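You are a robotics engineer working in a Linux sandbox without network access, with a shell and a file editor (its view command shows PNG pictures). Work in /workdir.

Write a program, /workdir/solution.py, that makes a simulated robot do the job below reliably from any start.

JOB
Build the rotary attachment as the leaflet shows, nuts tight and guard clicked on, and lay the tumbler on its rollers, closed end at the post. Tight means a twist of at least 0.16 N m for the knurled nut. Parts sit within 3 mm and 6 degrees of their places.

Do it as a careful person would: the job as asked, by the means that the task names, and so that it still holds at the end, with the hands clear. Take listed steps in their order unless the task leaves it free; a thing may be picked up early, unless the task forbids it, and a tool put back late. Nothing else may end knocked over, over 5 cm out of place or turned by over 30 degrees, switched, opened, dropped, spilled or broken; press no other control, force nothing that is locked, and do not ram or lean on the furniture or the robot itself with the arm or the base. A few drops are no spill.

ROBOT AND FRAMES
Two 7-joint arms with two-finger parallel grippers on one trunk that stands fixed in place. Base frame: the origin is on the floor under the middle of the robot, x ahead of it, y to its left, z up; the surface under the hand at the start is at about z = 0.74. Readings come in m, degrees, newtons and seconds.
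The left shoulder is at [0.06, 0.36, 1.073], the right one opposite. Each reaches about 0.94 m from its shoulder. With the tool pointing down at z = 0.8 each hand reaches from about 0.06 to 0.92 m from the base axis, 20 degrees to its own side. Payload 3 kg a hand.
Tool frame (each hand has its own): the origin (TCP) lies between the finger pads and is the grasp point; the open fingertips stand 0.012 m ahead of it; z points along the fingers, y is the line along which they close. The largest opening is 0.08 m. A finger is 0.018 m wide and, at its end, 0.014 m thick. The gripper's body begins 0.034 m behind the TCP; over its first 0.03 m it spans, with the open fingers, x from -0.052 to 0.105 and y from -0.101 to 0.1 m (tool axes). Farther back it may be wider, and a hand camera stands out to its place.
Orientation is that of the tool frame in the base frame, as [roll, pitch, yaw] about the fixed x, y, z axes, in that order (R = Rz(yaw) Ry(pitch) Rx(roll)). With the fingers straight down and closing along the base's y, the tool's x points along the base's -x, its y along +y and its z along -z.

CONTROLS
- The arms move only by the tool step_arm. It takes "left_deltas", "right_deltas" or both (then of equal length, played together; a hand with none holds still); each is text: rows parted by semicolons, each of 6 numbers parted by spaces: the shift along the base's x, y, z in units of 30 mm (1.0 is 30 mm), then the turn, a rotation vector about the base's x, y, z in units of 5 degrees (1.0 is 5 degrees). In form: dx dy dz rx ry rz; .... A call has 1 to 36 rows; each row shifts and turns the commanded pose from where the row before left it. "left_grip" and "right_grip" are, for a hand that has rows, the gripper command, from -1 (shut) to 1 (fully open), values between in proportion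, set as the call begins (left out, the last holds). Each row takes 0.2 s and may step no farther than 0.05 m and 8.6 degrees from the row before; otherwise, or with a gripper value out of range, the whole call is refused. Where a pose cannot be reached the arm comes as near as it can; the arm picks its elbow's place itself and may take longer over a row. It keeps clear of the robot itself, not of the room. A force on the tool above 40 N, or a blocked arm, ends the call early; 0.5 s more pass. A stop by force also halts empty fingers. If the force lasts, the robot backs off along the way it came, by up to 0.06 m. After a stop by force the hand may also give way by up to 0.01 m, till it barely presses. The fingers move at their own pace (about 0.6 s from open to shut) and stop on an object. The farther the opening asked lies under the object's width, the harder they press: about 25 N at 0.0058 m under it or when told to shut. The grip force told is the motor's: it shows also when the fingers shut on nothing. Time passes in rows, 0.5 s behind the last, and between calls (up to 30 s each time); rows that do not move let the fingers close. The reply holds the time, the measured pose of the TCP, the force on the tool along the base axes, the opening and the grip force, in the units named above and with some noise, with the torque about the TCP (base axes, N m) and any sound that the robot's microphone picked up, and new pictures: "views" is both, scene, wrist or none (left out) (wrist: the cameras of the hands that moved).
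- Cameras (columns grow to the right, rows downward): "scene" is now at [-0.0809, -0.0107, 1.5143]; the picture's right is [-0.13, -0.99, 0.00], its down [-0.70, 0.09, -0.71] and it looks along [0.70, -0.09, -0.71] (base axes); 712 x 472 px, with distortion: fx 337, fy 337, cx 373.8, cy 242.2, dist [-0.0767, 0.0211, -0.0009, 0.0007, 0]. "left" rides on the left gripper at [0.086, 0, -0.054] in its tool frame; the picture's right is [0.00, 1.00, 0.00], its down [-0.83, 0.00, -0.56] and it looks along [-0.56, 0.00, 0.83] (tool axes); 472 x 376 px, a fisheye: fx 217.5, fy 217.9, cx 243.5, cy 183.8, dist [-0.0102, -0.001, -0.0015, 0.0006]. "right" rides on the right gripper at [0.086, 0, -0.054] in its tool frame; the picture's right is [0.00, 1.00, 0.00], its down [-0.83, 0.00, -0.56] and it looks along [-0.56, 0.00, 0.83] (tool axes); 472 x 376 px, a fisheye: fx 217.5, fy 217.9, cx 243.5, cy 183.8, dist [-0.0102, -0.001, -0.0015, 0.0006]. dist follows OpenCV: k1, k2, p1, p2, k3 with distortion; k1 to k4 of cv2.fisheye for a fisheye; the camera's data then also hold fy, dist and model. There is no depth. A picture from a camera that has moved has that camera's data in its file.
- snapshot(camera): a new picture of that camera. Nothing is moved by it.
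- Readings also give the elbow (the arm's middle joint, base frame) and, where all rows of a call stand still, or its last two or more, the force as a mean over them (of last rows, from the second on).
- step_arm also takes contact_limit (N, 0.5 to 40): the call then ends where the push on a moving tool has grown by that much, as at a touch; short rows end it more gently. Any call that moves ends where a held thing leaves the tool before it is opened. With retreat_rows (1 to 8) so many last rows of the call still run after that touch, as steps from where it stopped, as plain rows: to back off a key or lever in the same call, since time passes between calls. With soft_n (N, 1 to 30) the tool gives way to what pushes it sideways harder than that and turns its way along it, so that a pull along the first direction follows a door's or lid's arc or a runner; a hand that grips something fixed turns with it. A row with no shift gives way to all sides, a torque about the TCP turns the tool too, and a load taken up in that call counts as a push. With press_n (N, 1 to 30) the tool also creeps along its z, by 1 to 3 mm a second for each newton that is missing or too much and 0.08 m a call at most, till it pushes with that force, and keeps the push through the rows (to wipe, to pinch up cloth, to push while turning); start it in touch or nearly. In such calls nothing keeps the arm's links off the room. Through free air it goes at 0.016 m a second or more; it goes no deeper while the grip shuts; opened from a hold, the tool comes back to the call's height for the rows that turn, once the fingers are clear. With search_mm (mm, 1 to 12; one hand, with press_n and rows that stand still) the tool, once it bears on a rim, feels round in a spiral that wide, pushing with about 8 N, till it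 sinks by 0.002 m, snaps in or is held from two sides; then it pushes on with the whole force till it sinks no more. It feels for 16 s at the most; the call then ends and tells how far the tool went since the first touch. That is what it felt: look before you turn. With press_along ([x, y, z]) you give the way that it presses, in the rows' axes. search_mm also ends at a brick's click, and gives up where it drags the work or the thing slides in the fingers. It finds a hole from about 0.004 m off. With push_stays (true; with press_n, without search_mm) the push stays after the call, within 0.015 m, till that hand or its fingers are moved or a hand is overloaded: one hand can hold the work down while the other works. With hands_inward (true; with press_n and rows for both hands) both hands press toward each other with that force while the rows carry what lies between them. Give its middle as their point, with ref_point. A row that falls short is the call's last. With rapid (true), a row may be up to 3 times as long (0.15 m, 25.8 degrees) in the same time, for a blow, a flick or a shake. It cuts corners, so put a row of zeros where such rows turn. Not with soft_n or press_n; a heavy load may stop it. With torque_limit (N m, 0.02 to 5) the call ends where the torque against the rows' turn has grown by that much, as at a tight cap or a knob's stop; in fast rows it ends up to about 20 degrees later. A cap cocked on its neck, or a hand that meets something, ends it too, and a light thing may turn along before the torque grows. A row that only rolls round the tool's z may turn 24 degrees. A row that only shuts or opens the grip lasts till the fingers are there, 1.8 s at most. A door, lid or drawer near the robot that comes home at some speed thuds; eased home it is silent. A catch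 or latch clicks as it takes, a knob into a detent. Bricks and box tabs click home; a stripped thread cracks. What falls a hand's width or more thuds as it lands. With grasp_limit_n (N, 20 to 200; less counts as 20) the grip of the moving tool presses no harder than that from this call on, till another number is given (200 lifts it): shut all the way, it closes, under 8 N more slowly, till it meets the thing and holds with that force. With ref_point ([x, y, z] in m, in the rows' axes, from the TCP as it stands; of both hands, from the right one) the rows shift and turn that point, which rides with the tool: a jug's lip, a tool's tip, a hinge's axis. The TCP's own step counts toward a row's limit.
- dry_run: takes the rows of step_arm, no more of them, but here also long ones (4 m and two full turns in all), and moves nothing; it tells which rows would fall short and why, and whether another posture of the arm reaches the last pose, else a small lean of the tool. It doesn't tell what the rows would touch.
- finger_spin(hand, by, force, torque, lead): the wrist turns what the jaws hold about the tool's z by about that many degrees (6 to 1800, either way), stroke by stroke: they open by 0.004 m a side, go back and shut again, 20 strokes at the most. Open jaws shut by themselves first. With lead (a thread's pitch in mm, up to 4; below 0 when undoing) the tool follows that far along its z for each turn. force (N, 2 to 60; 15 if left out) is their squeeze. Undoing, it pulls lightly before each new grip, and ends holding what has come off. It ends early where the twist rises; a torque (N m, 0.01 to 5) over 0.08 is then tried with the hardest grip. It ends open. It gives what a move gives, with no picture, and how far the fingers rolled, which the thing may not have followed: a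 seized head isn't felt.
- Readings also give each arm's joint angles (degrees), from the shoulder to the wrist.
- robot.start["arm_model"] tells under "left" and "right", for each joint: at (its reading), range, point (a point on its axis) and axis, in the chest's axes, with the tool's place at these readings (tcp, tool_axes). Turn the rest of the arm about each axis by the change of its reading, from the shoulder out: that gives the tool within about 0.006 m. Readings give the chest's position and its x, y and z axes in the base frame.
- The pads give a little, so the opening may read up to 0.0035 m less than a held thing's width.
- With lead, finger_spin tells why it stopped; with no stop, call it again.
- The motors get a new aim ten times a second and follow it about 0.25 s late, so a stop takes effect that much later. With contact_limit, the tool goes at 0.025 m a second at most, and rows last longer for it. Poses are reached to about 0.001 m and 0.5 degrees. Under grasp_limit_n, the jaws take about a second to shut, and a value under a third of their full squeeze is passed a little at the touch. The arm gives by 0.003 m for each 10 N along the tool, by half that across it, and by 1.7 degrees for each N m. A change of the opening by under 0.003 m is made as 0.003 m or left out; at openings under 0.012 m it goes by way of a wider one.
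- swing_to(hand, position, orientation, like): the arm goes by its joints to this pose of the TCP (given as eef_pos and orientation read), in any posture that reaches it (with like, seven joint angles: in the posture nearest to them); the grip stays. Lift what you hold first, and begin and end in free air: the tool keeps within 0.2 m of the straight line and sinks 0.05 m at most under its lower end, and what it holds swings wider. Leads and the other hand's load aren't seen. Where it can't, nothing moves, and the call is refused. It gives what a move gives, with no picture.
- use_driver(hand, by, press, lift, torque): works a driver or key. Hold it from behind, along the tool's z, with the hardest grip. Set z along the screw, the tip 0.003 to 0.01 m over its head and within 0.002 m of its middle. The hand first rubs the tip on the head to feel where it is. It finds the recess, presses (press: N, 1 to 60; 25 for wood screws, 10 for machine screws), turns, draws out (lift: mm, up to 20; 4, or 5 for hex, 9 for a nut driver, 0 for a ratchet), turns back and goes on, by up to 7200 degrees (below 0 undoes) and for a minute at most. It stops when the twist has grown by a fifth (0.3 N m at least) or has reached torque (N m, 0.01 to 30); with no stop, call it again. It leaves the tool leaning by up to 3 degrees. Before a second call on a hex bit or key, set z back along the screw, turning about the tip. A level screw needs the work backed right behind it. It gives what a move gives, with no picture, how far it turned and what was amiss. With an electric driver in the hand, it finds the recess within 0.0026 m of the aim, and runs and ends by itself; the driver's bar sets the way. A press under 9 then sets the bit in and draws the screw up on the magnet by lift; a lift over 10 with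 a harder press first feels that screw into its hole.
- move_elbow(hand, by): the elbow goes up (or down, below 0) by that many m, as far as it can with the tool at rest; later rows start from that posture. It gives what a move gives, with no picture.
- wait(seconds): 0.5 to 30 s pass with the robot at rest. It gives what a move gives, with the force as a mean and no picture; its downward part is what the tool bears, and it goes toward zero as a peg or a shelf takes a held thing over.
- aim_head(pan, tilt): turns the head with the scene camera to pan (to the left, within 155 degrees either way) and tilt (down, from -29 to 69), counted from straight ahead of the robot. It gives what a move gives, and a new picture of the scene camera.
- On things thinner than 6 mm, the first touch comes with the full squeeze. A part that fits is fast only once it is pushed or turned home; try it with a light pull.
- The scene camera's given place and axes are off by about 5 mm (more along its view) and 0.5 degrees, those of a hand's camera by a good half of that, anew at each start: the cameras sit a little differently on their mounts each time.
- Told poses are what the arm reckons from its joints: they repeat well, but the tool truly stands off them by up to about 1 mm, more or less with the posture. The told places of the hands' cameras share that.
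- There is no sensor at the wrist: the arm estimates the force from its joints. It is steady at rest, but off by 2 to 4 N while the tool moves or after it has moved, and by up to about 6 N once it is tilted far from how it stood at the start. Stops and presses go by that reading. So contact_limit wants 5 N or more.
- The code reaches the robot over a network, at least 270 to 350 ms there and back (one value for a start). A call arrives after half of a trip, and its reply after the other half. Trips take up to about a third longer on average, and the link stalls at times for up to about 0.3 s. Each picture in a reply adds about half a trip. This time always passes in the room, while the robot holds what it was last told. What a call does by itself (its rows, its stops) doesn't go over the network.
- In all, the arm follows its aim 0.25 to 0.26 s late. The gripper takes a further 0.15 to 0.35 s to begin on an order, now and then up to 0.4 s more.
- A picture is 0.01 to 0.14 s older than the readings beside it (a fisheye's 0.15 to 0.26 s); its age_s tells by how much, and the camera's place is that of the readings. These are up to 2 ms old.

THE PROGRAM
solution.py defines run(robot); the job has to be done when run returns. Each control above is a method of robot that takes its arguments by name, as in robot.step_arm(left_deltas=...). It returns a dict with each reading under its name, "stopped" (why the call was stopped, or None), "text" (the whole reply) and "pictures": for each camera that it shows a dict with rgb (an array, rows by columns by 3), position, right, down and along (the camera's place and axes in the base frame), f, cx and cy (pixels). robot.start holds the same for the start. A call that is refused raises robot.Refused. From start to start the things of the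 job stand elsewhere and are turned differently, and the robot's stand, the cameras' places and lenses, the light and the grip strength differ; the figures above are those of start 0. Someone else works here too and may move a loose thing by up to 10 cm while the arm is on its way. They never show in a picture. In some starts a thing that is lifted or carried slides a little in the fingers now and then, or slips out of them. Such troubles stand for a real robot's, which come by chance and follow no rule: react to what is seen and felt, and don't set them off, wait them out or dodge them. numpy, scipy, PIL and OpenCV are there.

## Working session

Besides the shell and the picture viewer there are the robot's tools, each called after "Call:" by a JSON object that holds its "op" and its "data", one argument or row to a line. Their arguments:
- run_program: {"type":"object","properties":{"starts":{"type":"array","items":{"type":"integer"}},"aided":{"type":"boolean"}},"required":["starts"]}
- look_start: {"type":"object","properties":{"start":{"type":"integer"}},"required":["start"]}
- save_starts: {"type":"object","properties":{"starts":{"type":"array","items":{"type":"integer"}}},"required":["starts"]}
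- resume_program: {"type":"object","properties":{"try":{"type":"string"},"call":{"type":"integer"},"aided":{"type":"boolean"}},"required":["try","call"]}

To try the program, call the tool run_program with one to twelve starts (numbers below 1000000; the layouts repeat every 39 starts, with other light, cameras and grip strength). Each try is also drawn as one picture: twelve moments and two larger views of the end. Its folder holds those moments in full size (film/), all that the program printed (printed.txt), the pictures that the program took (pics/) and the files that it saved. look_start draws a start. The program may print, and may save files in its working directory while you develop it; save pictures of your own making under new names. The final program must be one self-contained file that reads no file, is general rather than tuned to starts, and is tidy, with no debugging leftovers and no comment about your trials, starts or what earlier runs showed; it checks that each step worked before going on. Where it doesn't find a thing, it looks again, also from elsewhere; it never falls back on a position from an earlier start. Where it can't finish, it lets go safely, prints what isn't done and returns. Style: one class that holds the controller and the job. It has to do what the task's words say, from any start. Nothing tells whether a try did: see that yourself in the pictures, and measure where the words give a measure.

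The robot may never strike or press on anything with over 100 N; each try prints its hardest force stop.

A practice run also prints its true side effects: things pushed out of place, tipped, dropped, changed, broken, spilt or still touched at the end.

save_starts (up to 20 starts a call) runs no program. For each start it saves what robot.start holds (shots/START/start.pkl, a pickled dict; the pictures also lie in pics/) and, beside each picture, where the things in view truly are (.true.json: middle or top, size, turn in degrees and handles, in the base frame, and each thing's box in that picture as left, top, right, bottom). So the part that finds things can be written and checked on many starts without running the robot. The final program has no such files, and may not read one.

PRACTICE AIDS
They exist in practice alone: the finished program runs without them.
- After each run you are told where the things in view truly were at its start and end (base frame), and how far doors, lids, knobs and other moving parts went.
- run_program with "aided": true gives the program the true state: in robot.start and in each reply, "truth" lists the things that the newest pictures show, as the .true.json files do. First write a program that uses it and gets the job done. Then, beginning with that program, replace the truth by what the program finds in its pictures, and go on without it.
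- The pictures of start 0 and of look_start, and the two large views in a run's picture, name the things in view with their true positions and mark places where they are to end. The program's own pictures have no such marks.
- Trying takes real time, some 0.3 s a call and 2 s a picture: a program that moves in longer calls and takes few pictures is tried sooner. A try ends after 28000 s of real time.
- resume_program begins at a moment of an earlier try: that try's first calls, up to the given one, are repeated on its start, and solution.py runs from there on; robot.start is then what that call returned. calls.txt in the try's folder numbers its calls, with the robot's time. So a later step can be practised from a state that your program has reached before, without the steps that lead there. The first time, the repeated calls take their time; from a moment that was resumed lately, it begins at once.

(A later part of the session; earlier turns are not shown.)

```bash
cd /workdir; cat parts/f_job.py; cat dev/z_dev.py
```

```text
    # Handling

    def take(self, leg):
        """Looks at a thing from just above and grips it. Tells False if it lay otherwise than the leg needs."""
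        hand, thing, kind = leg.hand, leg.thing, leg.thing.kind
        grip, width, tool = leg.grip, leg.width, leg.tools[0]
        opening = min(width + leg.ground.spare, 0.08)
        expected = thing.pose = tool @ inverse(grip)
        hover = max(HOVER, carry(thing.pose, kind.skin)[:, 2].max() + 0.008 - lowest(tool[None], opening)[0])
        self.travel(hand, shifted(tool, hover * way_out(tool)), opening, look=True)
        if not self.confirm(thing, [self.view(hand)]):
            return False
        tools = np.array([shifted(thing.pose @ grip, lift * way_out(tool)) for lift in (0, MM, 2 * MM)])
        roomy = np.isfinite(rate(hand, tools, opening, tight(leg.ground)))
        if not (roomy.any() and np.all(np.less(mismatch(kind, expected, thing.pose), (0.01, 15)))):
            return False
        tool = tools[roomy.argmax()]
        grip = inverse(thing.pose) @ tool
        self.home_in(hand, shifted(tool, (hover - 0.02) * way_out(tool)))
        if not self.move(hand, tool, 0.007, contact_limit=9) and self.tool(hand)[2, 3] > tool[2, 3] + 2 * MM:
            raise RuntimeError(f'the fingers met something on the way down to the {kind.name}')
        self.grip(hand, 0)
        slack = (inverse(self.tool(hand)) @ tool)[:3, 3] * [1, 0, 1]
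        if leg.rough and self.opening(hand) > EMPTY:
            width, square = self.opening(hand), squared(kind, grip, self.opening(hand))
            grip = grip if square is None else square
        if not width - 3.5 * MM < self.opening(hand) < width + 2 * MM:
            raise RuntimeError(f'the fingers did not close on the {kind.name} as they should')
        thing.in_hand = thing.taken = shifted(inverse(grip), slack)
        thing.width, thing.home, thing.square = width, thing.pose, not leg.rough
        up = way_out(tool) @ tool[:3, :3]
        thing.axes, self.held = np.array([np.cross(Y, up), Y, up]).T, thing
        return True

    def let_go(self, hand):
        """Opens the fingers a little and draws them up, for a look at what they held."""
        self.held = None
        self.grip(hand, min(self.opening(hand) + PUT_SPARE + 0.5 * MM, 0.08))
        tool = self.aims[hand]
        if not self.move(hand, shifted(tool, HOVER * way_out(tool)), 0.025, look=True):
            raise RuntimeError(f'the {hand} hand was stopped as it let go: {self.reply["stopped"]}')
        return self.view(hand)

    def put_away(self, hand, stops):
        """Sets the held thing down on the best of some stopovers or, if it is not held fit for them, anywhere else."""
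        thing, ground, near = self.held, self.ground(), distance_from(np.array([0.68, 0.1 * HANDS[hand]]))
        anywhere = [(spots, 50 + 5 * rank + near(np.array(spots)[:, :3, 3])) for rank, up in enumerate(thing.kind.rests)
                    if (spots := free_spots(thing.kind, up, ground, self.desk, near))]
        ways = []
        for (spots, rests), (risk, margins) in itertools.product(stops + anywhere, ((0, ground), (4, tight(ground)))):
            costs, tools = holds(hand, thing.kind, spots, inverse(thing.in_hand)[None], np.array([thing.width]), PUT_SPARE, margins, ease=True)
            best = np.argmin(costs[:, 0] + rests)
            ways.append(Record(cost=costs[best, 0] + rests[best] + risk, tool=tools[best, 0], spot=spots[best]))
        way = cheapest(ways)
        if np.isinf(way.cost):
            raise RuntimeError(f'there is no place to put the {thing.kind.name} down')
        self.travel(hand, shifted(way.tool, 0.015 * Z))
        self.move(hand, shifted(way.tool, -0.5 * MM * Z), 0.005, contact_limit=6)
        square = thing.square and mismatch(thing.kind, way.tool @ thing.in_hand, way.spot)[1] < 3
        view, thing.pose, thing.sure = self.let_go(hand), way.spot, thing.sure and square
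        self.confirm(thing, [view] if square else None)

    def shift(self, leg):
        """Moves a thing to a spot on the table."""
        if self.take(leg):
            self.put_away(leg.hand, leg.stops)

    def insert(self, leg):
        """Carries the held thing over its place, lines it up by sight and lowers it there."""
        hand, thing, kind, ground = leg.hand, self.held, self.held.kind, leg.ground
        opening = thing.width + PUT_SPARE
        tool = hold(hand, kind, leg.target, inverse(thing.in_hand), opening, ground)
        if tool is None:
            raise RuntimeError(f'the {kind.name} cannot go to its place as it is held')
        seat = inverse(self.base.pose) @ tool @ thing.in_hand
        entry = shifted(seat, kind.entry)
        points = carry(self.base.pose @ entry, kind.skin)
        high, gate = 8 * MM - headroom(ground.near, points), 3 * MM - headroom(ground.close, points)

        def aim(place, lift):
            return shifted(self.base.pose @ place @ inverse(thing.in_hand), lift * Z)

        def check_room():
            if np.isinf(rate(hand, aim(seat, MM)[None], opening, tight(terrain(self.others(thing), None)))[0]):
                raise RuntimeError(f'the hand has no room to bring the {kind.name} home as it is held')

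        top = max(carry(other.pose, other.kind.skin)[:, 2].max() for other in [self.base, *self.seated()])
        for first in (max(high, top + 8 * MM - points[:, 2].min()), high):
            for lift in (first, high, high, high):
                self.travel(hand, aim(entry, lift), look=True)
                self.sight_held(self.view(hand))
                stayed = self.track_base(hand)
                check_room()
                if stayed and mismatch(kind, thing.pose, shifted(self.base.pose @ entry, high * Z))[0] < 6 * MM:
                    break
            else:
                raise RuntimeError(f'the {kind.name} cannot be lined up with its place')
            self.home_in(hand, aim(entry, high - 2 * MM), aim(entry, gate))
            if kind is TUMBLER:
                self.move(hand, aim(seat, gate), 0.004, contact_limit=6)
            if self.lower(hand, aim(entry if kind is NUT else seat, -0.5 * MM)[2, 3]):
                return seat
            self.move(hand, shifted(self.tool(hand), (aim(entry, high)[2, 3] - self.tool(hand)[2, 3]) * Z), 0.02)
        raise RuntimeError(f'the {kind.name} does not go in')

    def lower(self, hand, height):
        """Lowers the held thing till the tool is at a height. Tells whether it can be let go there.

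        Held up on a pin's tip, it is rubbed round till it drops on. A block that binds halfway down its
        long pin slides home by itself.
        """
        for tried, radius in enumerate((2.5, 3.5, 2.5, 4.5, None)):
            start = self.aims[hand]
            self.move(hand, shifted(start, (height - start[2, 3]) * Z), 0.007, contact_limit=7)
            short = self.tool(hand)[2, 3] - height
            if short < 2.5 * MM or radius is None or self.held.kind is TUMBLER:
                return short < 3.5 * MM
            if self.held.kind is BLOCK and tried and 15 * MM < short < 33 * MM:
                return True
            self.note(f'the {self.held.kind.name} is held up {short / MM:.0f} mm above its place')
            start, times = self.aims[hand], np.linspace(0, 1, 23)
            swirl = radius * np.minimum(1, np.minimum(1.6 * times, 8 - 8 * times)) * np.exp(17j * times)
            depths = np.minimum(2.5 + 3.5 * times, short / MM + 1)
            self.play(hand, [shifted(start, np.array([side.real, side.imag, -depth]) * MM) for side, depth in zip(swirl, depths)])
            self.play(hand, [frame(self.tool(hand)[:3, 3], start[:3, :3])])

    def sits(self, thing, seat, views, within):
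        """Whether the views show a thing in its seat; its pose is brought up to date either way."""
        thing.pose = self.base.pose @ seat
        self.sight_base(views)
        seen = Record(kind=thing.kind, pose=self.base.pose @ seat)
        fit([seen], views, self.others(thing), [ON_PINS], (10, 6, 4, 2.5, 1.5))
        distance, turn = mismatch(thing.kind, seen.pose, self.base.pose @ seat)
        thing.pose, thing.quality, thing.off = seen.pose, seen.quality, distance
        return seen.quality > 0.85 * CONVINCING and distance < within and turn < 5

    def check(self, thing, seat, view):
        """Whether a thing sits in its seat, by the view at hand or else by a look from two sides."""
        return self.sits(thing, seat, [view], 2.5 * MM) or self.sits(thing, seat, self.look_around(thing), 3.5 * MM)

    def recover(self):
        """Brings the working hand back to being empty and clear after a step went wrong."""
        hand, thing = self.working, self.held
        if hand is None:
            return
        if thing is None:
            self.let_go(hand)
        elif self.opening(hand) < EMPTY:
            self.held, self.things = None, self.others(thing)
            self.take_stock()
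            if self.missing(thing.kind):
                self.hunt(thing.kind, self.unexplained(middle(thing)))
        else:
            self.put_away(hand, [([thing.home], np.array([53]))])

    # The leaflet's steps

    def persist(self, step, patience):
        """Repeats a step until it tells that it is done, recovering from so many setbacks. Tells whether it got done."""
        self.setbacks = 0
        for attempt in range(patience + 10):
            self.unrest = self.setbacks + max(0, attempt - 4) / 2
            try:
                if self.troubled:
                    self.recover()
                    self.troubled = False
                if step():
                    return True
            except (RuntimeError, ValueError) as trouble:
                self.note(trouble)
                self.setbacks, self.troubled = self.setbacks + 1, True
                if self.setbacks > patience:
                    break
        return False

    def mount(self, kind, seat):
        """Does one leg of bringing a loose thing of a kind into a seat. Tells whether it now sits there."""
        leg = self.plan(kind, self.base.pose @ shifted(seat, kind.entry * (kind is NUT)))
        if leg.stops:
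            self.shift(leg)
        elif self.take(leg):
            thing, leg.target, self.heard = self.held, self.base.pose @ seat, ''
            place = self.insert(leg)
            if self.check(thing, shifted(place, kind.entry * (kind is NUT)), self.let_go(leg.hand)):
                thing.seat, thing.pose = place, self.base.pose @ place
                thing.fast, thing.thread = kind is not NUT and kind is not GUARD, kind.entry[2]
                return True
            self.note(f'the {kind.name} does not sit in its place')
            self.confirm(thing)
        return False

    def twist(self, stroke, squeeze, degrees, step, **options):
        """Grips the nut, turns it clockwise, lets go and turns the hand back. Tells whether the turn was made in full."""
        hand, nut = stroke.hand, stroke.thing
        start = shifted(nut.pose @ stroke.grip, nut.thread * Z)
        quick = 22 if start[2, 2] < -0.99 else 11

        def after(turn):
            return shifted(turned(start, rot(Z, -turn), nut.pose[:3, 3]), -min(nut.thread, turn / 360 * NUT_PITCH) * Z)

        if np.linalg.norm(start[:3, 3] - self.aims[hand][:3, 3]) > 0.5 * MM:
            self.home_in(hand, start)
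        self.grip(hand, squeeze)
        if not 0.019 < self.opening(hand) < 0.0245:
            raise RuntimeError('the fingers did not close on the nut as they should')
        turns = np.linspace(0, degrees, math.ceil(degrees / min(step, quick)) + 2)[1:]
        free = self.play(hand, map(after, turns), rapid=step > 8, **options)
        if self.opening(hand) < 0.019:
            raise RuntimeError('the fingers slid off the nut')
        self.grip(hand, NUT_OPEN)
        made = degrees / 2 - math.degrees(rotvec(self.aims[hand][:3, :3] @ after(degrees / 2)[:3, :3].T)[2])
        made = float(np.clip(made, 0, degrees))
        sunk = min(nut.thread, made / 360 * NUT_PITCH)
        way_back = [shifted(turned(start, rot(Z, -turn), nut.pose[:3, 3]), -sunk * Z)
                    for turn in np.linspace(made, 0, math.ceil(made / quick) + 2)[1:]]
        nut.thread -= sunk
        if not self.play(hand, way_back, look=True, rapid=True):
            raise RuntimeError(f'the {hand} hand was stopped over the nut: {self.reply["stopped"]}')
        self.sight_base([self.view(hand)], search=False)
        return free

    def tighten(self, nut):
        """Runs a nut down its stud, pulls it up with the hardest grip and tries whether it resists the twist asked for."""
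        while (stroke := self.clear_plan(lambda ground: self.stroke(nut, ground(nut)), NUT)).thing is not nut:
            self.shift(stroke)
        hand, sweep, was = stroke.hand, stroke.sweep, nut.pose
        self.travel(hand, shifted(nut.pose @ stroke.grip, 0.04 * Z), NUT_OPEN, look=True)
        if not self.track_base(hand) or mismatch(NUT, was, nut.pose)[0] > 8 * MM:
            return False
        start = shifted(nut.pose @ stroke.grip, nut.thread * Z)
        self.home_in(hand, shifted(start, 0.02 * Z))
        if not self.move(hand, start, 0.005, contact_limit=9) and self.tool(hand)[2, 3] > start[2, 3] + 2 * MM:
            raise RuntimeError('the fingers met something on the way down to the nut')
        for _ in range(math.ceil(10 * 360 / sweep)):
            if nut.thread - sweep / 360 * NUT_PITCH > 0.4 * MM:
                self.twist(stroke, NUT_SOFT, sweep, 22)
            elif not self.twist(stroke, 0, sweep, 11, torque_limit=1.2 * NUT_TWIST):
                break
        for _ in range(4):
            for _ in range(math.ceil(100 / sweep)):
                self.twist(stroke, 0, min(sweep, 100), 8)
            if resists := not self.twist(stroke, 0, min(sweep, 50), 4, torque_limit=1.2 * NUT_TWIST):
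                break
        if not self.check(nut, nut.seat, self.let_go(hand)):
            raise RuntimeError('the nut is not down on its bar')
        if not resists:
            raise RuntimeError('the nut does not come tight')
        return True

    def click(self, guard):
        """Presses the guard down with shut fingers until it is heard to take."""
        top, ground = carry(guard.pose, (0, 0, 54 * MM)), self.ground()
        tips = hand_points(0)[0]
        tips = tips[tips[:, 2] > 0.011]
        turns = [pointing(yaw, lean) for yaw in range(0, 360, 15) for lean in (0, 10, 20, 30)]
        lowest = [(spots := tips @ R.T)[spots[:, 2] < spots[:, 2].min() + 0.5 * MM].mean(0) for R in turns]
        tools = np.array([frame(top + 4 * MM * Z - low, R) for R, low in zip(turns, lowest)])
        costs = {hand: rate(hand, tools, 0, ground) + 8 * (1 + tools[:, 2, 2]) + 0.3 * (hand != self.working) for hand in HANDS}
        hand = min(HANDS, key=lambda hand: costs[hand].min())
        if np.isinf(costs[hand].min()):
            raise RuntimeError('no hand can press the guard')
        tool = tools[costs[hand].argmin()]
        self.travel(hand, shifted(tool, 0.01 * Z), 0)
        self.grip(hand, 0)
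        self.home_in(hand, tool)
        self.move(hand, shifted(tool, -(0.022 + 0.004 * self.setbacks) * Z), 0.002, contact_limit=23 + 3 * self.setbacks)
        self.move(hand, shifted(self.tool(hand), HOVER * Z), 0.02)
        self.play(hand, [self.aims[hand]], 0.05, look=True)
        if not self.check(guard, guard.seat, self.view(hand)):
            raise RuntimeError('the guard is not in its place')
        if 'snap' not in self.heard and 'click' not in self.heard:
            raise RuntimeError('the guard did not click')
        return True

    def occupant(self, kind, seat):
        return next((thing for thing in self.seated(kind) if mismatch(kind, thing.seat, seat)[0] < 5 * MM), None)

    def build(self):
        """Goes through the leaflet's steps, as far as they can be done."""
        if self.strangers is None and not self.persist(self.survey, 2):
            return
        for kind in ORDER:
            self.persist(lambda: self.round_up(kind), 0)
        for kind in ORDER:
            for seat in sorted(kind.seats, key=lambda seat: (seat[0, 3] > 0, -(self.base.pose @ seat)[0, 3])):
                if not self.occupant(kind, seat) and not self.persist(lambda: self.mount(kind, seat), 7):
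                    return
                thing, fasten = self.occupant(kind, seat), self.tighten if kind is NUT else self.click
                thing.fast = thing.fast or self.persist(lambda: fasten(thing), 3)
                self.note(f'{kind.name}: ' + ('done' if thing.fast else 'in place, but not fast'))

    def withdraw(self):
        """Takes the working hand out of the way."""
        if self.working:
            self.park(self.working)
        return True

    def report(self):
        """Prints what is not done."""
        left = [f'{kind.name} not {"in place" if thing is None else "fast"}' for kind in ORDER for seat in kind.seats
                if (thing := self.occupant(kind, seat)) is None or not thing.fast]
        self.note('Not done: ' + ', '.join(left) if left else 'The attachment is built and the tumbler lies on its rollers.')

    def work(self):
        try:
            self.build()
        finally:
            self.troubled = self.troubled or self.held is not None or any(map(self.anchored, HANDS))
            self.persist(self.withdraw, 2)
            self.report()


def run(robot):
    RotaryBuilder(robot).work()


# ---- development layer (not part of the final file)
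import pickle, io, os, time, traceback, zlib
KINDS = {k.name: k for k in (BASE, TRAY, LEAFLET, CRADLE) + ORDER}
TRUE = {'rotary base': BASE, 'bearing block': BLOCK, 'stepper motor': MOTOR, 'drive roller': ROLLER, 'keeper bar': BAR,
        'knurled nut': NUT, 'gear guard': GUARD, 'stop post': POST, 'steel tumbler': TUMBLER}
class _P(pickle.Pickler):
    def persistent_id(self, o):
        if isinstance(o, Record) and getattr(o, 'name', None) in KINDS: return o.name
class _U(pickle.Unpickler):
    def persistent_load(self, n): return KINDS[n]
def _dumps(o):
    f = io.BytesIO(); _P(f).dump(o); return f.getvalue()
def read_log(folder):
    out = []
    with open(folder + '/log.pkl', 'rb') as f:
        while True:
            try: out.append(pickle.load(f))
            except Exception: return out
def reply_of(entry):
    r = dict(entry['reply']); r['pictures'] = {k: {**p, 'rgb': cv2.imdecode(p['rgb'], 1)} for k, p in (r.get('pictures') or {}).items()}; return r
def restore(b, log, n):
    """state as it was when call n had just been asked for"""
    es = [e for e in log if e['n'] <= n]
    vars(b).update(_U(io.BytesIO(es[-1]['state'])).load())
    maps = [e['maps'] for e in es if e['maps']]
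    if maps: m = pickle.loads(zlib.decompress(maps[-1])); b.strangers, b.table_top, b.desk = m[0], m[1], m[-1]
    for t in b.things: vars(t).setdefault('sure',False)
    if b.held and not hasattr(b.held, 'taken'): b.held.taken = b.held.in_hand
class Tap:
    def __init__(s, robot): s.r = robot; s.start = robot.start; s.Refused = robot.Refused; s.n = 0; s.sig = None; s.f = open('log.pkl', 'wb'); s.truth = {}
    def write(s, name, kw, reply):
        b = s.b; saved = [(t, vars(t).pop('relief', None)) for t in b.things + [b.held] * bool(b.held)]
        state = _dumps({k: v for k, v in vars(b).items() if k not in ('robot', 'reply', 'strangers', 'table_top', 'desk')})
        for t, r in saved:
            if r is not None: t.relief = r
        sig = None if b.strangers is None else float(b.strangers.sum(dtype=np.float64))
        maps = zlib.compress(pickle.dumps((b.strangers, b.table_top, b.desk)), 1) if sig != s.sig else None; s.sig = sig
        r = dict(reply); r['pictures'] = {k: {**p, 'rgb': cv2.imencode('.png', np.asarray(p['rgb']))[1]} for k, p in (r.get('pictures') or {}).items()}
        stack = '>'.join(f.name for f in traceback.extract_stack() if f.name in vars(RotaryBuilder) and f.name not in ('build', 'play', 'work', 'persist'))
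        pickle.dump(dict(n=s.n, name=name, kw=kw, reply=r, state=state, maps=maps, stack=stack), s.f); s.f.flush()
    def __getattr__(s, name):
        def call(**kw):
            reply = getattr(s.r, name)(**kw); s.n += 1; s.write(name, kw, reply)
            if reply.get('stopped') and 'press_n' not in kw and 'contact_limit' not in kw: s.b.log(f'STOP {reply["stopped"]}')
            return reply
        return call
def true_error(reply, thing):
    T = reply.get('truth') or []; T = T['things'] if isinstance(T, dict) else T
    c = [(middle(thing) - t['centre'], t) for t in T if TRUE.get(t['name']) is thing.kind]
    if not c: return ''
    d, t = min(c, key=lambda e: np.linalg.norm(e[0]))
    yaw = math.degrees(math.atan2(thing.pose[1, 0], thing.pose[0, 0]))
    return 'err %s yaw %.1f/%s tilt %.1f/%s' % (np.round(d / MM, 1), yaw, t['yaw'], angle(thing.pose[:3, 2], Z), t['tilt'])
class Dev(RotaryBuilder):
    def log(self, text):
        with open('trace.txt', 'a') as f: f.write(f'{self.robot.n:4d} {self.reply["clock"]:6.1f} {text}\n')
    def note(self, text):
        self.log('* %s' % text)
        if isinstance(text, ValueError): self.log(traceback.format_exc())
        if not str(text).endswith((': done','above its place')) and not str(text).startswith('press'): print(f'{self.robot.n} {str(text)[:110]}')
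    def tell(self, tag, t): self.log('  %s %s q%.2f %s %s' % (tag, t.kind.name, getattr(t, 'quality', -1), np.round(middle(t) / MM).astype(int), true_error(self.reply, t)))
    def map_table(self, views):
        super().map_table(views)
        for t in self.things:
            if t.kind is not CRADLE: self.tell('map', t)
    def recognise(self, thing, views):
        was = thing.pose; ok = super().recognise(thing, views); d, a = mismatch(thing.kind, was, thing.pose)
        self.tell('see%d(%s moved %.1f %.0f)' % (len(views), ok, d / MM, a), thing); return ok
    def sight_held(self, view):
        was = self.held.in_hand
        try: super().sight_held(view)
        finally: self.tell('held(slid %s %.1f)' % (np.round((carry(self.held.in_hand, self.held.kind.middle) - carry(was, self.held.kind.middle)) / MM, 1), mismatch(self.held.kind, was, self.held.in_hand)[1]), self.held)
    def sight_base(self, views, **k):
        was = self.base.pose; ok = super().sight_base(views, **k); self.tell('base(%s moved %s %.2f)' % (ok, np.round((self.base.pose - was)[:2, 3] / MM, 1), mismatch(BASE, was, self.base.pose)[1]), self.base); return ok
    def sits(self, thing, seat, views, within):
        ok = super().sits(thing, seat, views, within); self.tell('sits(%s off %.1f)' % (ok, thing.off / MM), thing); return ok
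    def take(self, leg):
        self.log('take %s %s %s cost %.1f leans %s tight %d' % (leg.thing.kind.name, leg.hand, 'rough' if leg.rough else 'hop' if leg.stops else 'final', leg.cost, [round(angle(t[:3, 2], -Z)) for t in leg.tools if t is not None], leg.ground.slack))
        return super().take(leg)
def run(robot):
    tap = Tap(robot); b = tap.b = Dev(tap); tap.write('start', {}, robot.start)
    if RESUME:
        restore(b, read_log('/workdir/runs/' + RESUME[0]), RESUME[1] + 1); tap.n = RESUME[1]
        for c in b.cameras.values(): vars(c).setdefault('mount', frame((0.086,0,-0.054),np.array([[0,1,0],[-0.8267,0,-0.5626],[-0.5626,0,0.8267]]).T))
    try: ENTRY(b)
    except Exception:
        b.log(traceback.format_exc()); print(traceback.format_exc()[-150:])
    print('end', tap.n, 'calls', b.reply['clock'], 's; cpu %.0f' % time.process_time())
ENTRY = lambda b: b.work()
RESUME = None
```

```bash
cd /workdir; cat parts/c_vision.py
```

```text
# ------------------------------------------------------------------------------------------ vision

# Mean and spread of log(red / green), log(blue / green) and log brightness, against the hand's grey.
COLOURS = {
    'blue': ((-0.30, 0.54, -0.25), (0.14, 0.20, 0.7)), 'brass': ((0.31, -0.40, -0.15), (0.14, 0.19, 0.9)),
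    'red': ((1.0, 0.06, -0.2), (0.45, 0.16, 0.7)), 'yellow': ((0.16, -1.0, 0.0), (0.14, 0.42, 0.7)),
    'green': ((-0.72, -0.40, -0.35), (0.32, 0.22, 0.7)), 'black': ((0.02, 0.01, -1.3), (0.14, 0.14, 0.7)),
    'dark': ((0.2, -0.1, -1.6), (0.7, 0.5, 0.7)), 'white': ((0.005, -0.04, 0.55), (0.06, 0.065, 0.6)),
    'steel': ((-0.02, 0.03, 0.15), (0.08, 0.14, 0.6)), 'mirror': ((-0.07, 0.07, -0.15), (0.1, 0.12, 0.45)),
    'table': ((-0.11, 0.085, 0.3), (0.06, 0.065, 0.7)), 'bench': ((-0.34, -0.15, 0.2), (0.1, 0.08, 0.7)),
}
STUFFS = list(COLOURS)
RESTING = (20 * MM, 20 * MM, 0.05 * MM, 0.0005, 0.0005, 0.4)
ASKEW = (20 * MM, 20 * MM, 4 * MM, 0.3, 0.3, 0.4)
AS_TAKEN = (2 * MM, 0.2 * MM, 0.15 * MM, 0.001, 0.001, 0.002)
SLID = (2 * MM, 0.2 * MM, 3 * MM, 0.001, 0.001, 0.002)
SWUNG = (2 * MM, 0.2 * MM, 3 * MM, 0.002, 0.1, 0.002)
MOUNTING = (4 * MM, 4 * MM, 5 * MM, 0.008, 0.008, 0.008)
ARM_ERROR = (0.6 * MM, 0.6 * MM, 0.6 * MM, 0.0015, 0.0015, 0.0015)
NEAR_SPANS = (12, 8, 5, 3, 1.5)
PAD_BACK, PAD_TIP, PAD_THICK = -8, 9, 10
PAD_CENTRE = 3 * MM
CONVINCING, CERTAIN = 0.5, 0.6


def lens_of(picture):
    return Record(f=np.array([picture['f'], picture['fy']]), centre=np.array([picture['cx'], picture['cy']]),
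                  k=np.array(picture['dist'], float))


def bend(lens, off_axis):
    """The fisheye's ratio of the radius in the picture to the angle from its axis."""
    a2, k = np.minimum(off_axis * off_axis, 2.5), lens.k
    return 1 + a2 * (k[0] + a2 * (k[1] + a2 * (k[2] + a2 * k[3])))


def camera_of(picture, tool):
    """A hand camera: its place on the tool as told, and the error of that, which calibration finds."""
    u, _, v = np.linalg.svd(np.array([picture['right'], picture['down'], picture['along']], float).T)
    return Record(mount=inverse(tool) @ frame(picture['position'], u @ v), error=np.eye(4))


def eye_of(view):
    return view.tool @ view.camera.mount @ view.camera.error


def project(view, points):
    eye = eye_of(view)
    q = (points - eye[:3, 3]) @ eye[:3, :3]
    r = np.hypot(q[..., 0], q[..., 1]) + 1e-12
    off_axis = np.arctan2(r, q[..., 2])
    return q[..., :2] * (off_axis * bend(view.lens, off_axis) / r)[..., None] * view.lens.f + view.lens.centre


def rays_of(view, pixels):
    flat = (pixels - view.lens.centre) / view.lens.f
    radius = np.linalg.norm(flat, axis=-1, keepdims=True) + 1e-12
    off_axis = radius
    for _ in range(3):
        off_axis = radius / bend(view.lens, off_axis)
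    return np.concatenate([flat / radius * np.sin(off_axis), np.cos(off_axis)], -1) @ eye_of(view)[:3, :3].T


def sample(image, pixels):
    """Bilinear values of an image at pixel positions of any shape; zero outside it."""
    flat = np.asarray(pixels, np.float32).reshape(-1, 2)
    size = len(flat)
    flat = np.concatenate([flat, np.zeros((256 - size % 256, 2), np.float32)]).reshape(-1, 256, 2)
    values = cv2.remap(image, flat, None, cv2.INTER_LINEAR, borderMode=cv2.BORDER_CONSTANT)
    return values.reshape((-1,) + image.shape[2:])[:size].reshape(np.shape(pixels)[:-1] + image.shape[2:])


def view_of(picture, camera, tool, opening):
    """A hand camera's picture made ready for use. Its lowest rows show the hand, which gives the grey."""
    rgb = np.asarray(picture['rgb'], np.float32)
    height, width = rgb.shape[:2]
    lens = lens_of(picture)
    grey = np.median(rgb[-30:-5, width // 3:2 * width // 3].reshape(-1, 3), 0)
    even = cv2.GaussianBlur(rgb / np.maximum(grey, 5), (0, 0), 0.7)
    logs = np.log(even + 0.1)
    tone = np.stack([logs[..., 0] - logs[..., 1], logs[..., 2] - logs[..., 1], np.log(even.mean(2) + 0.1)])
    inside = cv2.erode((cv2.medianBlur(rgb.max(2), 5) > 0.08 * grey.mean()).astype(np.uint8), np.ones((3, 3)))
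    field = np.zeros((height, width), np.uint8)
    cv2.fillConvexPoly(field, cv2.convexHull(cv2.findNonZero(inside)), 1)
    field = cv2.erode(field, np.ones((11, 11)), borderValue=0)
    field[int(lens.centre[1] + 0.60 * lens.f[1]):] = 0
    return Record(lens=lens, camera=camera, tool=tool, error=np.eye(4), opening=opening,
                  shade=np.sqrt(even), tone=tone, field=field.astype(np.float32), likeness={}, floor=None)


def likeness(view, stuff):
    """How much each pixel looks like a stuff, from 0 to 1."""
    if stuff not in view.likeness:
        mean, spread = (np.array(v, np.float32)[:, None, None] for v in COLOURS[stuff])
        far = (((view.tone - mean) / spread) ** 2).sum(0)
        view.likeness[stuff] = 1 / (1 + (far / 1.8) ** 3)
    return view.likeness[stuff]


def covered(view, placed, margin):
    """The pixels that (shape, pose) pairs cover, widened by some pixels."""
    mask = np.zeros(view.field.shape, np.uint8)
    for shape, pose in placed:
        for solid in shape:
            pixels = project(view, carry(pose, skin([solid], max(solid.half.max() / 4, 3 * MM))))
            pixels = pixels[np.linalg.norm(pixels - view.lens.centre, axis=1) < 1.6 * view.lens.f[0]]
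            if len(pixels) > 2:
                cv2.fillConvexPoly(mask, cv2.convexHull(np.round(pixels).astype(np.int32)), 1)
    return cv2.dilate(mask, np.ones((2 * margin + 1,) * 2)).astype(np.float32)


def open_field(view):
    """The pixels that show the room and not the hand."""
    return view.field * (1 - covered(view, [(fingers(view.opening, 2), view.tool)], 3))


def unclaimed(view, known):
    """The pixels that show neither the hand nor a known thing, save those on which others may lie."""
    return open_field(view) * (1 - covered(view, [(t.kind.shape, t.pose) for t in known if t.kind not in (BASE, TRAY, CRADLE)], 1))


def outline(view, thing, others):
    """The edges of a thing that a view should show: points, pixels, normals and the stuff on both sides."""
    eye, pose = eye_of(view)[:3, 3], thing.pose
    pixel = np.linalg.norm(middle(thing) - eye) / view.lens.f[0]
    points, tangents = creases(thing.kind.shape, carry(inverse(pose), eye), 2.2 * pixel)
    points, tangents = carry(pose, points), tangents @ pose[:3, :3].T
    pixels = project(view, points)
    keep = sample(view.field, pixels) > 0.99
    if keep.sum() < 8:
        return None
    points, tangents, pixels = points[keep], tangents[keep], pixels[keep]
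    runs = (project(view, points + 0.1 * pixel * tangents) - pixels) * 10
    normals = unit(runs)[:, ::-1] * [-1, 1]
    placed = [(thing.kind.shape, pose), (fingers(view.opening, 1.5), view.tool)]
    solids = gather(placed + [(other.kind.shape, other.pose) for other in others if other is not thing])
    index, distance, face = cast(solids, eye, rays_of(view, np.vstack([pixels - 0.1 * normals, pixels + 0.1 * normals])))
    stuff = np.where(index >= 0, solids.stuff[index], 'table').reshape(2, -1)
    owner = np.where(index >= 0, solids.owner[index], -1).reshape(2, -1)
    distance, face = distance.reshape(2, -1), face.reshape(2, -1, 3)
    near = distance.argmin(0), np.arange(len(points))
    grazing = np.abs((face[near] * unit(points - eye)).sum(1)) < 0.3
    keep = np.abs(distance[near] - np.linalg.norm(points - eye, axis=1)) < np.where(grazing, 12 * MM, 1.5 * MM)
    keep &= (owner == 0).any(0)
    keep &= (stuff[0] != stuff[1]) | ((face[0] * face[1]).sum(1) < 0.7) | (np.ptp(distance, axis=0) > 3 * MM)
    keep &= (owner[near] != 1) & ~((stuff == 'hand').any(0) & (stuff == 'black').any(0))
    if keep.sum() < 8:
        return None
    stuff[stuff == 'hand'] = 'black'
    contrast = np.where(stuff[0] == stuff[1], 0.3, np.where(np.isin(stuff, ('mirror', 'table')).all(0), 0.2, 1))
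    weights = np.minimum(1, np.linalg.norm(runs, axis=1)) * contrast
    return Record(points=points[keep], pixels=pixels[keep], normals=normals[keep], stuff=stuff[:, keep],
                  own=(owner == 0)[:, keep], weights=weights[keep])


def edge_offsets(view, edges, span):
    """How far along its normal each expected edge lies in the picture, and how well it fits there."""
    steps = np.arange(-math.ceil(span) - 2, math.ceil(span) + 2.1, 0.5)
    lines = edges.pixels[:, None] + steps[:, None] * edges.normals[:, None]
    shade = sample(view.shade, lines)
    slope = np.linalg.norm(shade[:, 5:-3] - shade[:, 3:-5], axis=2)
    drop = np.zeros((2,) + slope.shape, np.float32)
    inner = np.zeros_like(drop)
    for stuff in np.unique(edges.stuff):
        like = sample(likeness(view, stuff), lines)
        for side, (here, there) in enumerate(((like[:, :-8], like[:, 8:]), (like[:, 8:], like[:, :-8]))):
            rows = edges.stuff[side] == stuff
            drop[side, rows], inner[side, rows] = (here - there)[rows], here[rows]
    border = edges.stuff[0] != edges.stuff[1]
    own = (inner * edges.own[..., None]).max(0)
    colour = np.where(border[:, None], (0.3 + 0.7 * np.clip(1.5 * drop.max(0), 0, 1)) * (0.3 + 0.7 * own), 0.6 * inner.min(0))
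    steps = steps[4:-4]
    crest = (slope >= np.roll(slope, 1, 1)) & (slope >= np.roll(slope, -1, 1))
    crest[:, [0, -1]] = False
    merit = crest * colour * slope / (slope + 0.025)
    best = (merit * (0.4 + slope) * np.exp(-0.5 * (steps / span) ** 2)).argmax(1).clip(1, len(steps) - 2)
    rows = np.arange(len(best))
    a, b, c = (slope[rows, best + i] for i in (-1, 0, 1))
    return steps[best] + 0.25 * np.clip((a - c) / np.minimum(a - 2 * b + c, -1e-6), -1, 1), merit[rows, best]


def pad_edges(view):
    """The outer edges of the finger pads, which tie a camera to its tool."""
    back, tip, thick, half = PAD_BACK, PAD_TIP, PAD_THICK, 8.8
    lines = np.array([[(-half, thick, back), (half, thick, back)], [(half, thick, back), (half, thick, tip)],
                      [(half, thick, tip), (half, 1, tip)]]) * MM + view.opening / 2 * Y
    lines = carry(view.tool, np.vstack([lines, lines[:, ::-1] * [1, -1, 1]]))
    runs = np.repeat(lines[:, 1] - lines[:, 0], 8, 0)
    points = np.repeat(lines[:, 0], 8, 0) + np.tile(np.linspace(0.15, 0.85, 8), 6)[:, None] * runs
    pixels = project(view, points)
    normals = unit(project(view, points + 0.01 * runs) - pixels)[:, ::-1] * [-1, 1]
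    return Record(points=points, pixels=pixels, normals=normals, stuff=np.repeat([['black'], ['table']], 48, 1),
                  own=np.repeat([[True], [False]], 48, 1), weights=np.ones(48))


def nudge(step):
    return frame(step[:3], cv2.Rodrigues(step[3:])[0])


def fit(things, views, others, spreads, spans=(6, 4, 2.5, 1.5), axes=np.eye(3), cameras=()):
    """Moves things until their edges lie on the pictures'; given cameras move on their mounts, and the arms a little.

    Each thing is held to its first pose by six spreads (shifts and turns along the given axes).
    Afterwards it has a quality from 0 to 1 and the number of edge points that were in view.
    """
    bodies = [*things, *cameras, *(views if cameras else ())]
    slots = {id(body): slice(6 * i, 6 * i + 6) for i, body in enumerate(bodies)}
    spreads = list(spreads) + [MOUNTING] * len(cameras)
    stiffness = 1 / np.concatenate(spreads + [ARM_ERROR] * (len(bodies) - len(spreads))) ** 2
    drift = np.zeros(len(stiffness))
    for body in bodies[len(things):]:
        drift[slots[id(body)]] = np.r_[body.error[:3, 3], rotvec(body.error[:3, :3])]
    for span in spans:
        rows = []
        for thing, view in itertools.product(things + [None] * bool(cameras), views):
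            edges = outline(view, thing, others) if thing else pad_edges(view)
            if edges is None:
                continue
            offset, merit = edge_offsets(view, edges, span)
            nudged = project(view, edges.points + 1e-5 * np.eye(3)[:, None]) - edges.pixels
            pull = (nudged * edges.normals).sum(2).T / 1e-5
            movers = [(thing, frame(middle(thing), axes), 1), (view, view.tool, -1)] if thing else []
            table = np.zeros((len(offset), len(drift)))
            for body, origin, sign in movers + [(view.camera, eye_of(view), -1)]:
                if id(body) in slots:
                    lever = np.cross(edges.points - origin[:3, 3], pull)
                    table[:, slots[id(body)]] = sign * np.hstack([pull @ origin[:3, :3], lever @ origin[:3, :3]])
            rows.append((table, offset, merit, edges.weights, np.full(len(offset), id(thing))))
        if not rows:
            for thing in things:
                thing.quality, thing.support = 0, 0
            return
        table, offset, merit, share, owner = map(np.concatenate, zip(*rows))
        step = np.zeros(len(drift))
        for width in (span, span / 2, span / 3):
            weight = share * merit / (1 + ((offset - table @ step) / width) ** 2) / max(1, span / 2) ** 2
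            normal = table.T @ (table * weight[:, None]) + np.diag(stiffness)
            step = np.linalg.solve(normal, table.T @ (weight * offset) - stiffness * drift)
        drift += step
        match = np.minimum(1, merit / 0.4) * np.exp(-0.5 * ((offset - table @ step) / 1.1) ** 2)
        for thing in things:
            origin, mine = frame(middle(thing), axes), owner == id(thing)
            thing.pose = origin @ nudge(step[slots[id(thing)]]) @ inverse(origin) @ thing.pose
            thing.support = share[mine].sum()
            thing.quality = (share * match)[mine].sum() / (thing.support + 6)
        for body in bodies[len(things):]:
            body.error = body.error @ nudge(step[slots[id(body)]])
        for view in views if cameras else ():
            view.tool = view.tool @ nudge(step[slots[id(view)]])


def pinched(thing, taken, view, others):
    """The best fit of a held thing, which may have slid down or swung between the pads since it was taken in a given pose."""
    axes, pads, best = view.tool[:3, :3] @ thing.axes, carry(view.tool, PAD_CENTRE * Z), Record(merit=-1)
    downs, swinging = (0, 6 * MM, 12 * MM), 0.13 if thing.kind.radius > 0.04 else 0.25
    ways = [(AS_TAKEN, 0, 0, 0)] + [(SLID, 0.07, 0, down) for down in downs]
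    ways += [(SWUNG, swinging, turn, down) for turn in (0, 12, -12, 25, -25) for down in downs]
    kind = Record(shape=thing.kind.shape, middle=carry(inverse(taken), PAD_CENTRE * Z))
    for spreads, doubt, turn, down in ways:
        pose = shifted(turned(view.tool @ taken, rot(axes[:, 1], turn), pads), -down * axes[:, 2])
        guess = Record(kind=kind, taken=taken, pose=pose)
        fit([guess], [view], others, [spreads], NEAR_SPANS, axes)
        across, _, up = (middle(guess) - pads) @ axes / MM
        guess.merit = guess.quality - doubt - np.clip(0.02 * (abs(across) - 2), 0, 0.1) - np.clip(0.04 * (up - 1.5), 0, 0.1)
        best = max(best, guess, key=lambda option: option.merit)
        if best.merit > 0.68 and spreads is SWUNG:
            break
    return best


def outdoes(views, thing, rival, others):
    """Whether a look-alike pose beats the expected one: by its edges, on average and in sum, and by its colours."""
    gain = (thing.quality - 0.3) * thing.support - (rival.quality - 0.3) * rival.support
    if thing.quality < rival.quality + 0.04 or gain < 0.03 * max(thing.support, rival.support):
        return False
    placed, total, count = [(t.kind.shape, t.pose) for t in (thing, rival, *others)], 0, 20
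    for view in views:
        pixels = 2.0 * np.argwhere((covered(view, placed[:2], 0) * open_field(view))[::2, ::2])[:, ::-1]
        stuffs = []
        for solids in (gather([own] + placed[2:]) for own in placed[:2]):
            index = cast(solids, eye_of(view)[:3, 3], rays_of(view, pixels))[0]
            stuffs.append(np.where(index >= 0, solids.stuff[index], 'table'))
        differ = stuffs[0] != stuffs[1]
        count += differ.sum()
        total += sum(side * sample(likeness(view, stuff), pixels[differ & (shown == stuff)]).sum()
                     for side, shown in zip(SIDES, stuffs) for stuff in set(shown[differ]))
    return total > 0.2 * count


def clearest(things):
    return max(things, key=lambda thing: thing.quality)


def scan(kind, up, views, known, area, table_top=None):
    """Yields likely poses, best first, of a thing that rests with the given axis up inside ((x0, x1), (y0, y1))."""
    cell = 2 * MM if kind.radius < 0.1 else 3 * MM
    model = resting(kind, up, 0, (0, 0, 0)) if kind.sign is kind.shape else np.eye(4)
    half = int((kind.radius if kind.radius < 0.2 else 0.22) / cell) + 5
    ticks = np.arange(-half, half + 1) * cell
    heights, stuffs = from_above(kind.sign, model, ticks, ticks)
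    shown = [stuff for stuff in kind.stuffs if (stuffs == stuff).sum() > 0.13 * (heights > 0).sum()] or [stuffs[half, half]]
    floor = np.stack(np.meshgrid(np.arange(*area[0], cell), np.arange(*area[1], cell), [TABLE], indexing='ij'), -1)[:, :, 0]
    for flat in known:
        if flat.kind in (BASE, TRAY):
            slab = flat.kind.sign[0]
            floor[gap([slab], carry(inverse(flat.pose), floor) + slab.pose[2, 3] * Z) < 0, 2] += slab.pose[2, 3] + slab.half[2]
    free = [unclaimed(view, known) for view in views]
    layers = []
    for stuff in shown:
        core = (stuffs == stuff).astype(np.float32)
        rim = widened(core, 4) - widened(core, 1)
        levels = [np.median(heights[core > 0]) - 2 * MM]
        if all(solid.stuff in (stuff, 'dark') for solid in kind.sign):
            depths = from_above(kind.sign, frame(turn=rot(X, 180)) @ model, ticks, -ticks)[0]
            levels.append(2 * MM - np.median(depths[core > 0]))
        grid = floor + np.array(levels)[:, None, None, None] * Z
        votes, weights = np.full(floor.shape[:2], 0.0), np.full(floor.shape[:2], 0.05)
        for view, field in zip(views, free):
            pixels = project(view, grid)
            weight = sample(field, pixels).min(0) * (0.25 / np.linalg.norm(grid[0] - eye_of(view)[:3, 3], axis=2)) ** 2
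            votes += weight * sample(likeness(view, stuff), pixels).min(0)
            weights += weight
        layers.append((((votes / weights) ** 2).astype(np.float32), core / core.sum() - 0.9 * rim / rim.sum()))
    steps = 1 if kind.round and abs(up[2]) > 0.9 else int(np.clip(kind.radius / (1.2 * MM), 16, 90))
    best, yaws = np.full(floor.shape[:2], -1, np.float32), np.zeros(floor.shape[:2])
    for yaw in np.arange(steps) * 360 / steps:
        warp = cv2.getRotationMatrix2D((half, half), yaw, 1)
        score, *more = (cv2.filter2D(evidence, -1, cv2.warpAffine(pattern, warp, pattern.shape), borderType=cv2.BORDER_CONSTANT)
                        for evidence, pattern in layers)
        score = score * np.prod([0.3 + 0.7 * np.clip(other, 0, 1) for other in more], 0)
        yaws[score > best] = yaw
        best = np.maximum(best, score)
    if table_top is not None:
        best[~under(table_top, floor)] = -1
    lowest = max(0.06, 0.3 * best.max())
    while best.max() > lowest:
        i, j = np.unravel_index(best.argmax(), best.shape)
        pose = frame(floor[i, j], rot(Z, yaws[i, j])) @ model
        yield pose
        corners = (carry(pose, skin(kind.sign, 8 * MM))[:, 1::-1] - floor[0, 0, 1::-1]) / cell
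        cv2.fillConvexPoly(best, cv2.convexHull(np.round(corners).astype(np.int32)), -1)
        cv2.circle(best, (int(j), int(i)), int(0.016 / cell), -1, -1)


def best_coloured(kind, guess, views, known):
    """The pose near a guess, with the same side up, in which a thing's surface has its colours in the views."""
    shifts = np.array([(x, y, 0) for x in range(-32, 33, 4) for y in range(-32, 33, 4)], np.float32) * MM
    inside = kind.core + 0.85 * (kind.skin[::len(kind.skin) // 90] - kind.core)
    fields, found = [unclaimed(view, known) for view in views], []
    for yaw in range(0, 360, 12):
        pose, tallies = turned(guess, rot(Z, yaw), carry(guess, kind.core)), {}
        solids = gather([(kind.shape, pose)])
        for view, field in zip(views, fields):
            eye = eye_of(view)[:3, 3]
            rays = unit(carry(pose, inside) - eye)
            index, distance, _ = cast(solids, eye, rays)
            for stuff in set(solids.stuff[index[index >= 0]]) - {'dark'}:
                pixels = project(view, (eye + rays * distance[:, None])[(index >= 0) & (solids.stuff[index] == stuff)] + shifts[:, None])
                weight = sample(field, pixels) * (0.25 / distance.min()) ** 2
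                tallies[stuff] = tallies.get(stuff, 0) + np.array([(weight * sample(likeness(view, stuff), pixels)).sum(1), weight.sum(1)])
        score = np.prod([0.1 + hits / (count + 2) for hits, count in tallies.values()], 0) ** (1 / len(tallies))
        found.append((score.max(), shifted(pose, shifts[score.argmax()])))
    return max(found, key=lambda option: option[0])[1]
```

```bash
cd /workdir; cat dev/lg.py | head -60; cat dev/w1.py; ls runs | tail -30
```

```text
from off import *

def folder(r): return r if r.startswith('/') else '/workdir/runs/'+r
_L={}
def log(r):
    if r not in _L: _L[r]=read_log(folder(r))
    return _L[r]
def entry(r,n): return [e for e in log(r) if e['n']==n][0]
def state(r,n,reply=None):
    """builder with the state held when call n was asked for, and the reply of call n (or another)"""
    b=RotaryBuilder(Fake); restore(b,log(r),n); b.reply=reply_of(entry(r,n if reply is None else reply))
    for c in b.cameras.values(): vars(c).setdefault('mount',MOUNT)
    return b
def truths(rep):
    T=rep.get('truth') or []; return T['things'] if isinstance(T,dict) else T
def show(r,a,z):
    for e in log(r):
        if a<=e['n']<=z:
            k=e['kw']; p=e['reply']; h='left' if 'left_deltas' in k or k.get('camera')=='left' else 'right'
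            rows=k.get(h+'_deltas','').split(';'); o={x:(round(y,2) if isinstance(y,float) else y) for x,y in k.items() if 'deltas' not in x}
            d=np.sum([[float(v) for v in w.split()] for w in rows if w]or[[0]*6],0)*np.array([30,30,30,5,5,5])
            print(e['n'],'%.1f'%p['clock'],h[0],'>'.join(e['stack'].split('>')[-3:]),len(rows),np.round(d,1),o,'->',np.round(np.array(p[h+'_eef_pos'])*1000,1),'F',p[h+'_contact_force'],'w%.1f'%(p[h+'_width']*1000),(p.get('stopped') or '')[:70],p.get('sound') or '')
def pics(r,ns,scale=2,crop=None,cols=3,kinds=None):
    ims=[]
    for n in ns:
        b=state(r,n+1 if n+1<=log(r)[-1]['n'] else n,n)
        for h in b.reply['pictures']:
            if h not in HANDS: continue
            v=b.view(h); v.rgb=b.reply['pictures'][h]['rgb']; v.name='%d %s'%(n,h)
            ts=sorted(b.things,key=lambda t:(t is not b.held, np.linalg.norm(middle(t)-v.tool[:3,3])))
            ims.append(draw(v,ts,scale,crop))
    tile(ims,cols=cols)
if __name__=='__main__':
    if sys.argv[2]=='p': pics(sys.argv[1],[int(v) for v in sys.argv[3].split(',')],*map(eval,sys.argv[4:]))
    else: show(sys.argv[1],int(sys.argv[2]),int(sys.argv[3]))
# tool minus expected aim per call
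from lg import *
import sol,io
def misses(r):
    out=[]
    for e in log(r)[1:]:
        k=e['kw']
        if e['name']!='step_arm': continue
        h='left' if 'left_deltas' in k else 'right'; S=sol._U(io.BytesIO(e['state'])).load()
        d=np.sum([[float(v) for v in w.split()] for w in k[h+'_deltas'].split(';')],0)[:3]*.03
        out.append((e['n'],e['stack'],(np.array(e['reply'][h+'_eef_pos'])-S['aims'][h][:3,3]-d)*1000,e['reply'].get('stopped'),e['reply']['text'],k,h))
    return out
if __name__=='__main__':
    for r in sys.argv[1:]:
        M=misses(r); print(r,' '.join('%d:%s%s'%(n,s.split('>')[-1][:4],np.round(m).astype(int).tolist()) for n,s,m,st,t,k,h in M if not st and np.linalg.norm(m)>2.5).replace(', ',',')[:700])
018_start1
018_start15
018_start16
018_start37
018_start7
018_start8
019_start42
019_start45
019_start46
019_start47
019_start53
019_start54
019_start61
019_start66
019_start67
019_start73
019_start76
019_start77
020_start100
020_start105
020_start106
020_start112
020_start115
020_start116
020_start81
020_start84
020_start85
020_start86
020_start92
020_start93
```

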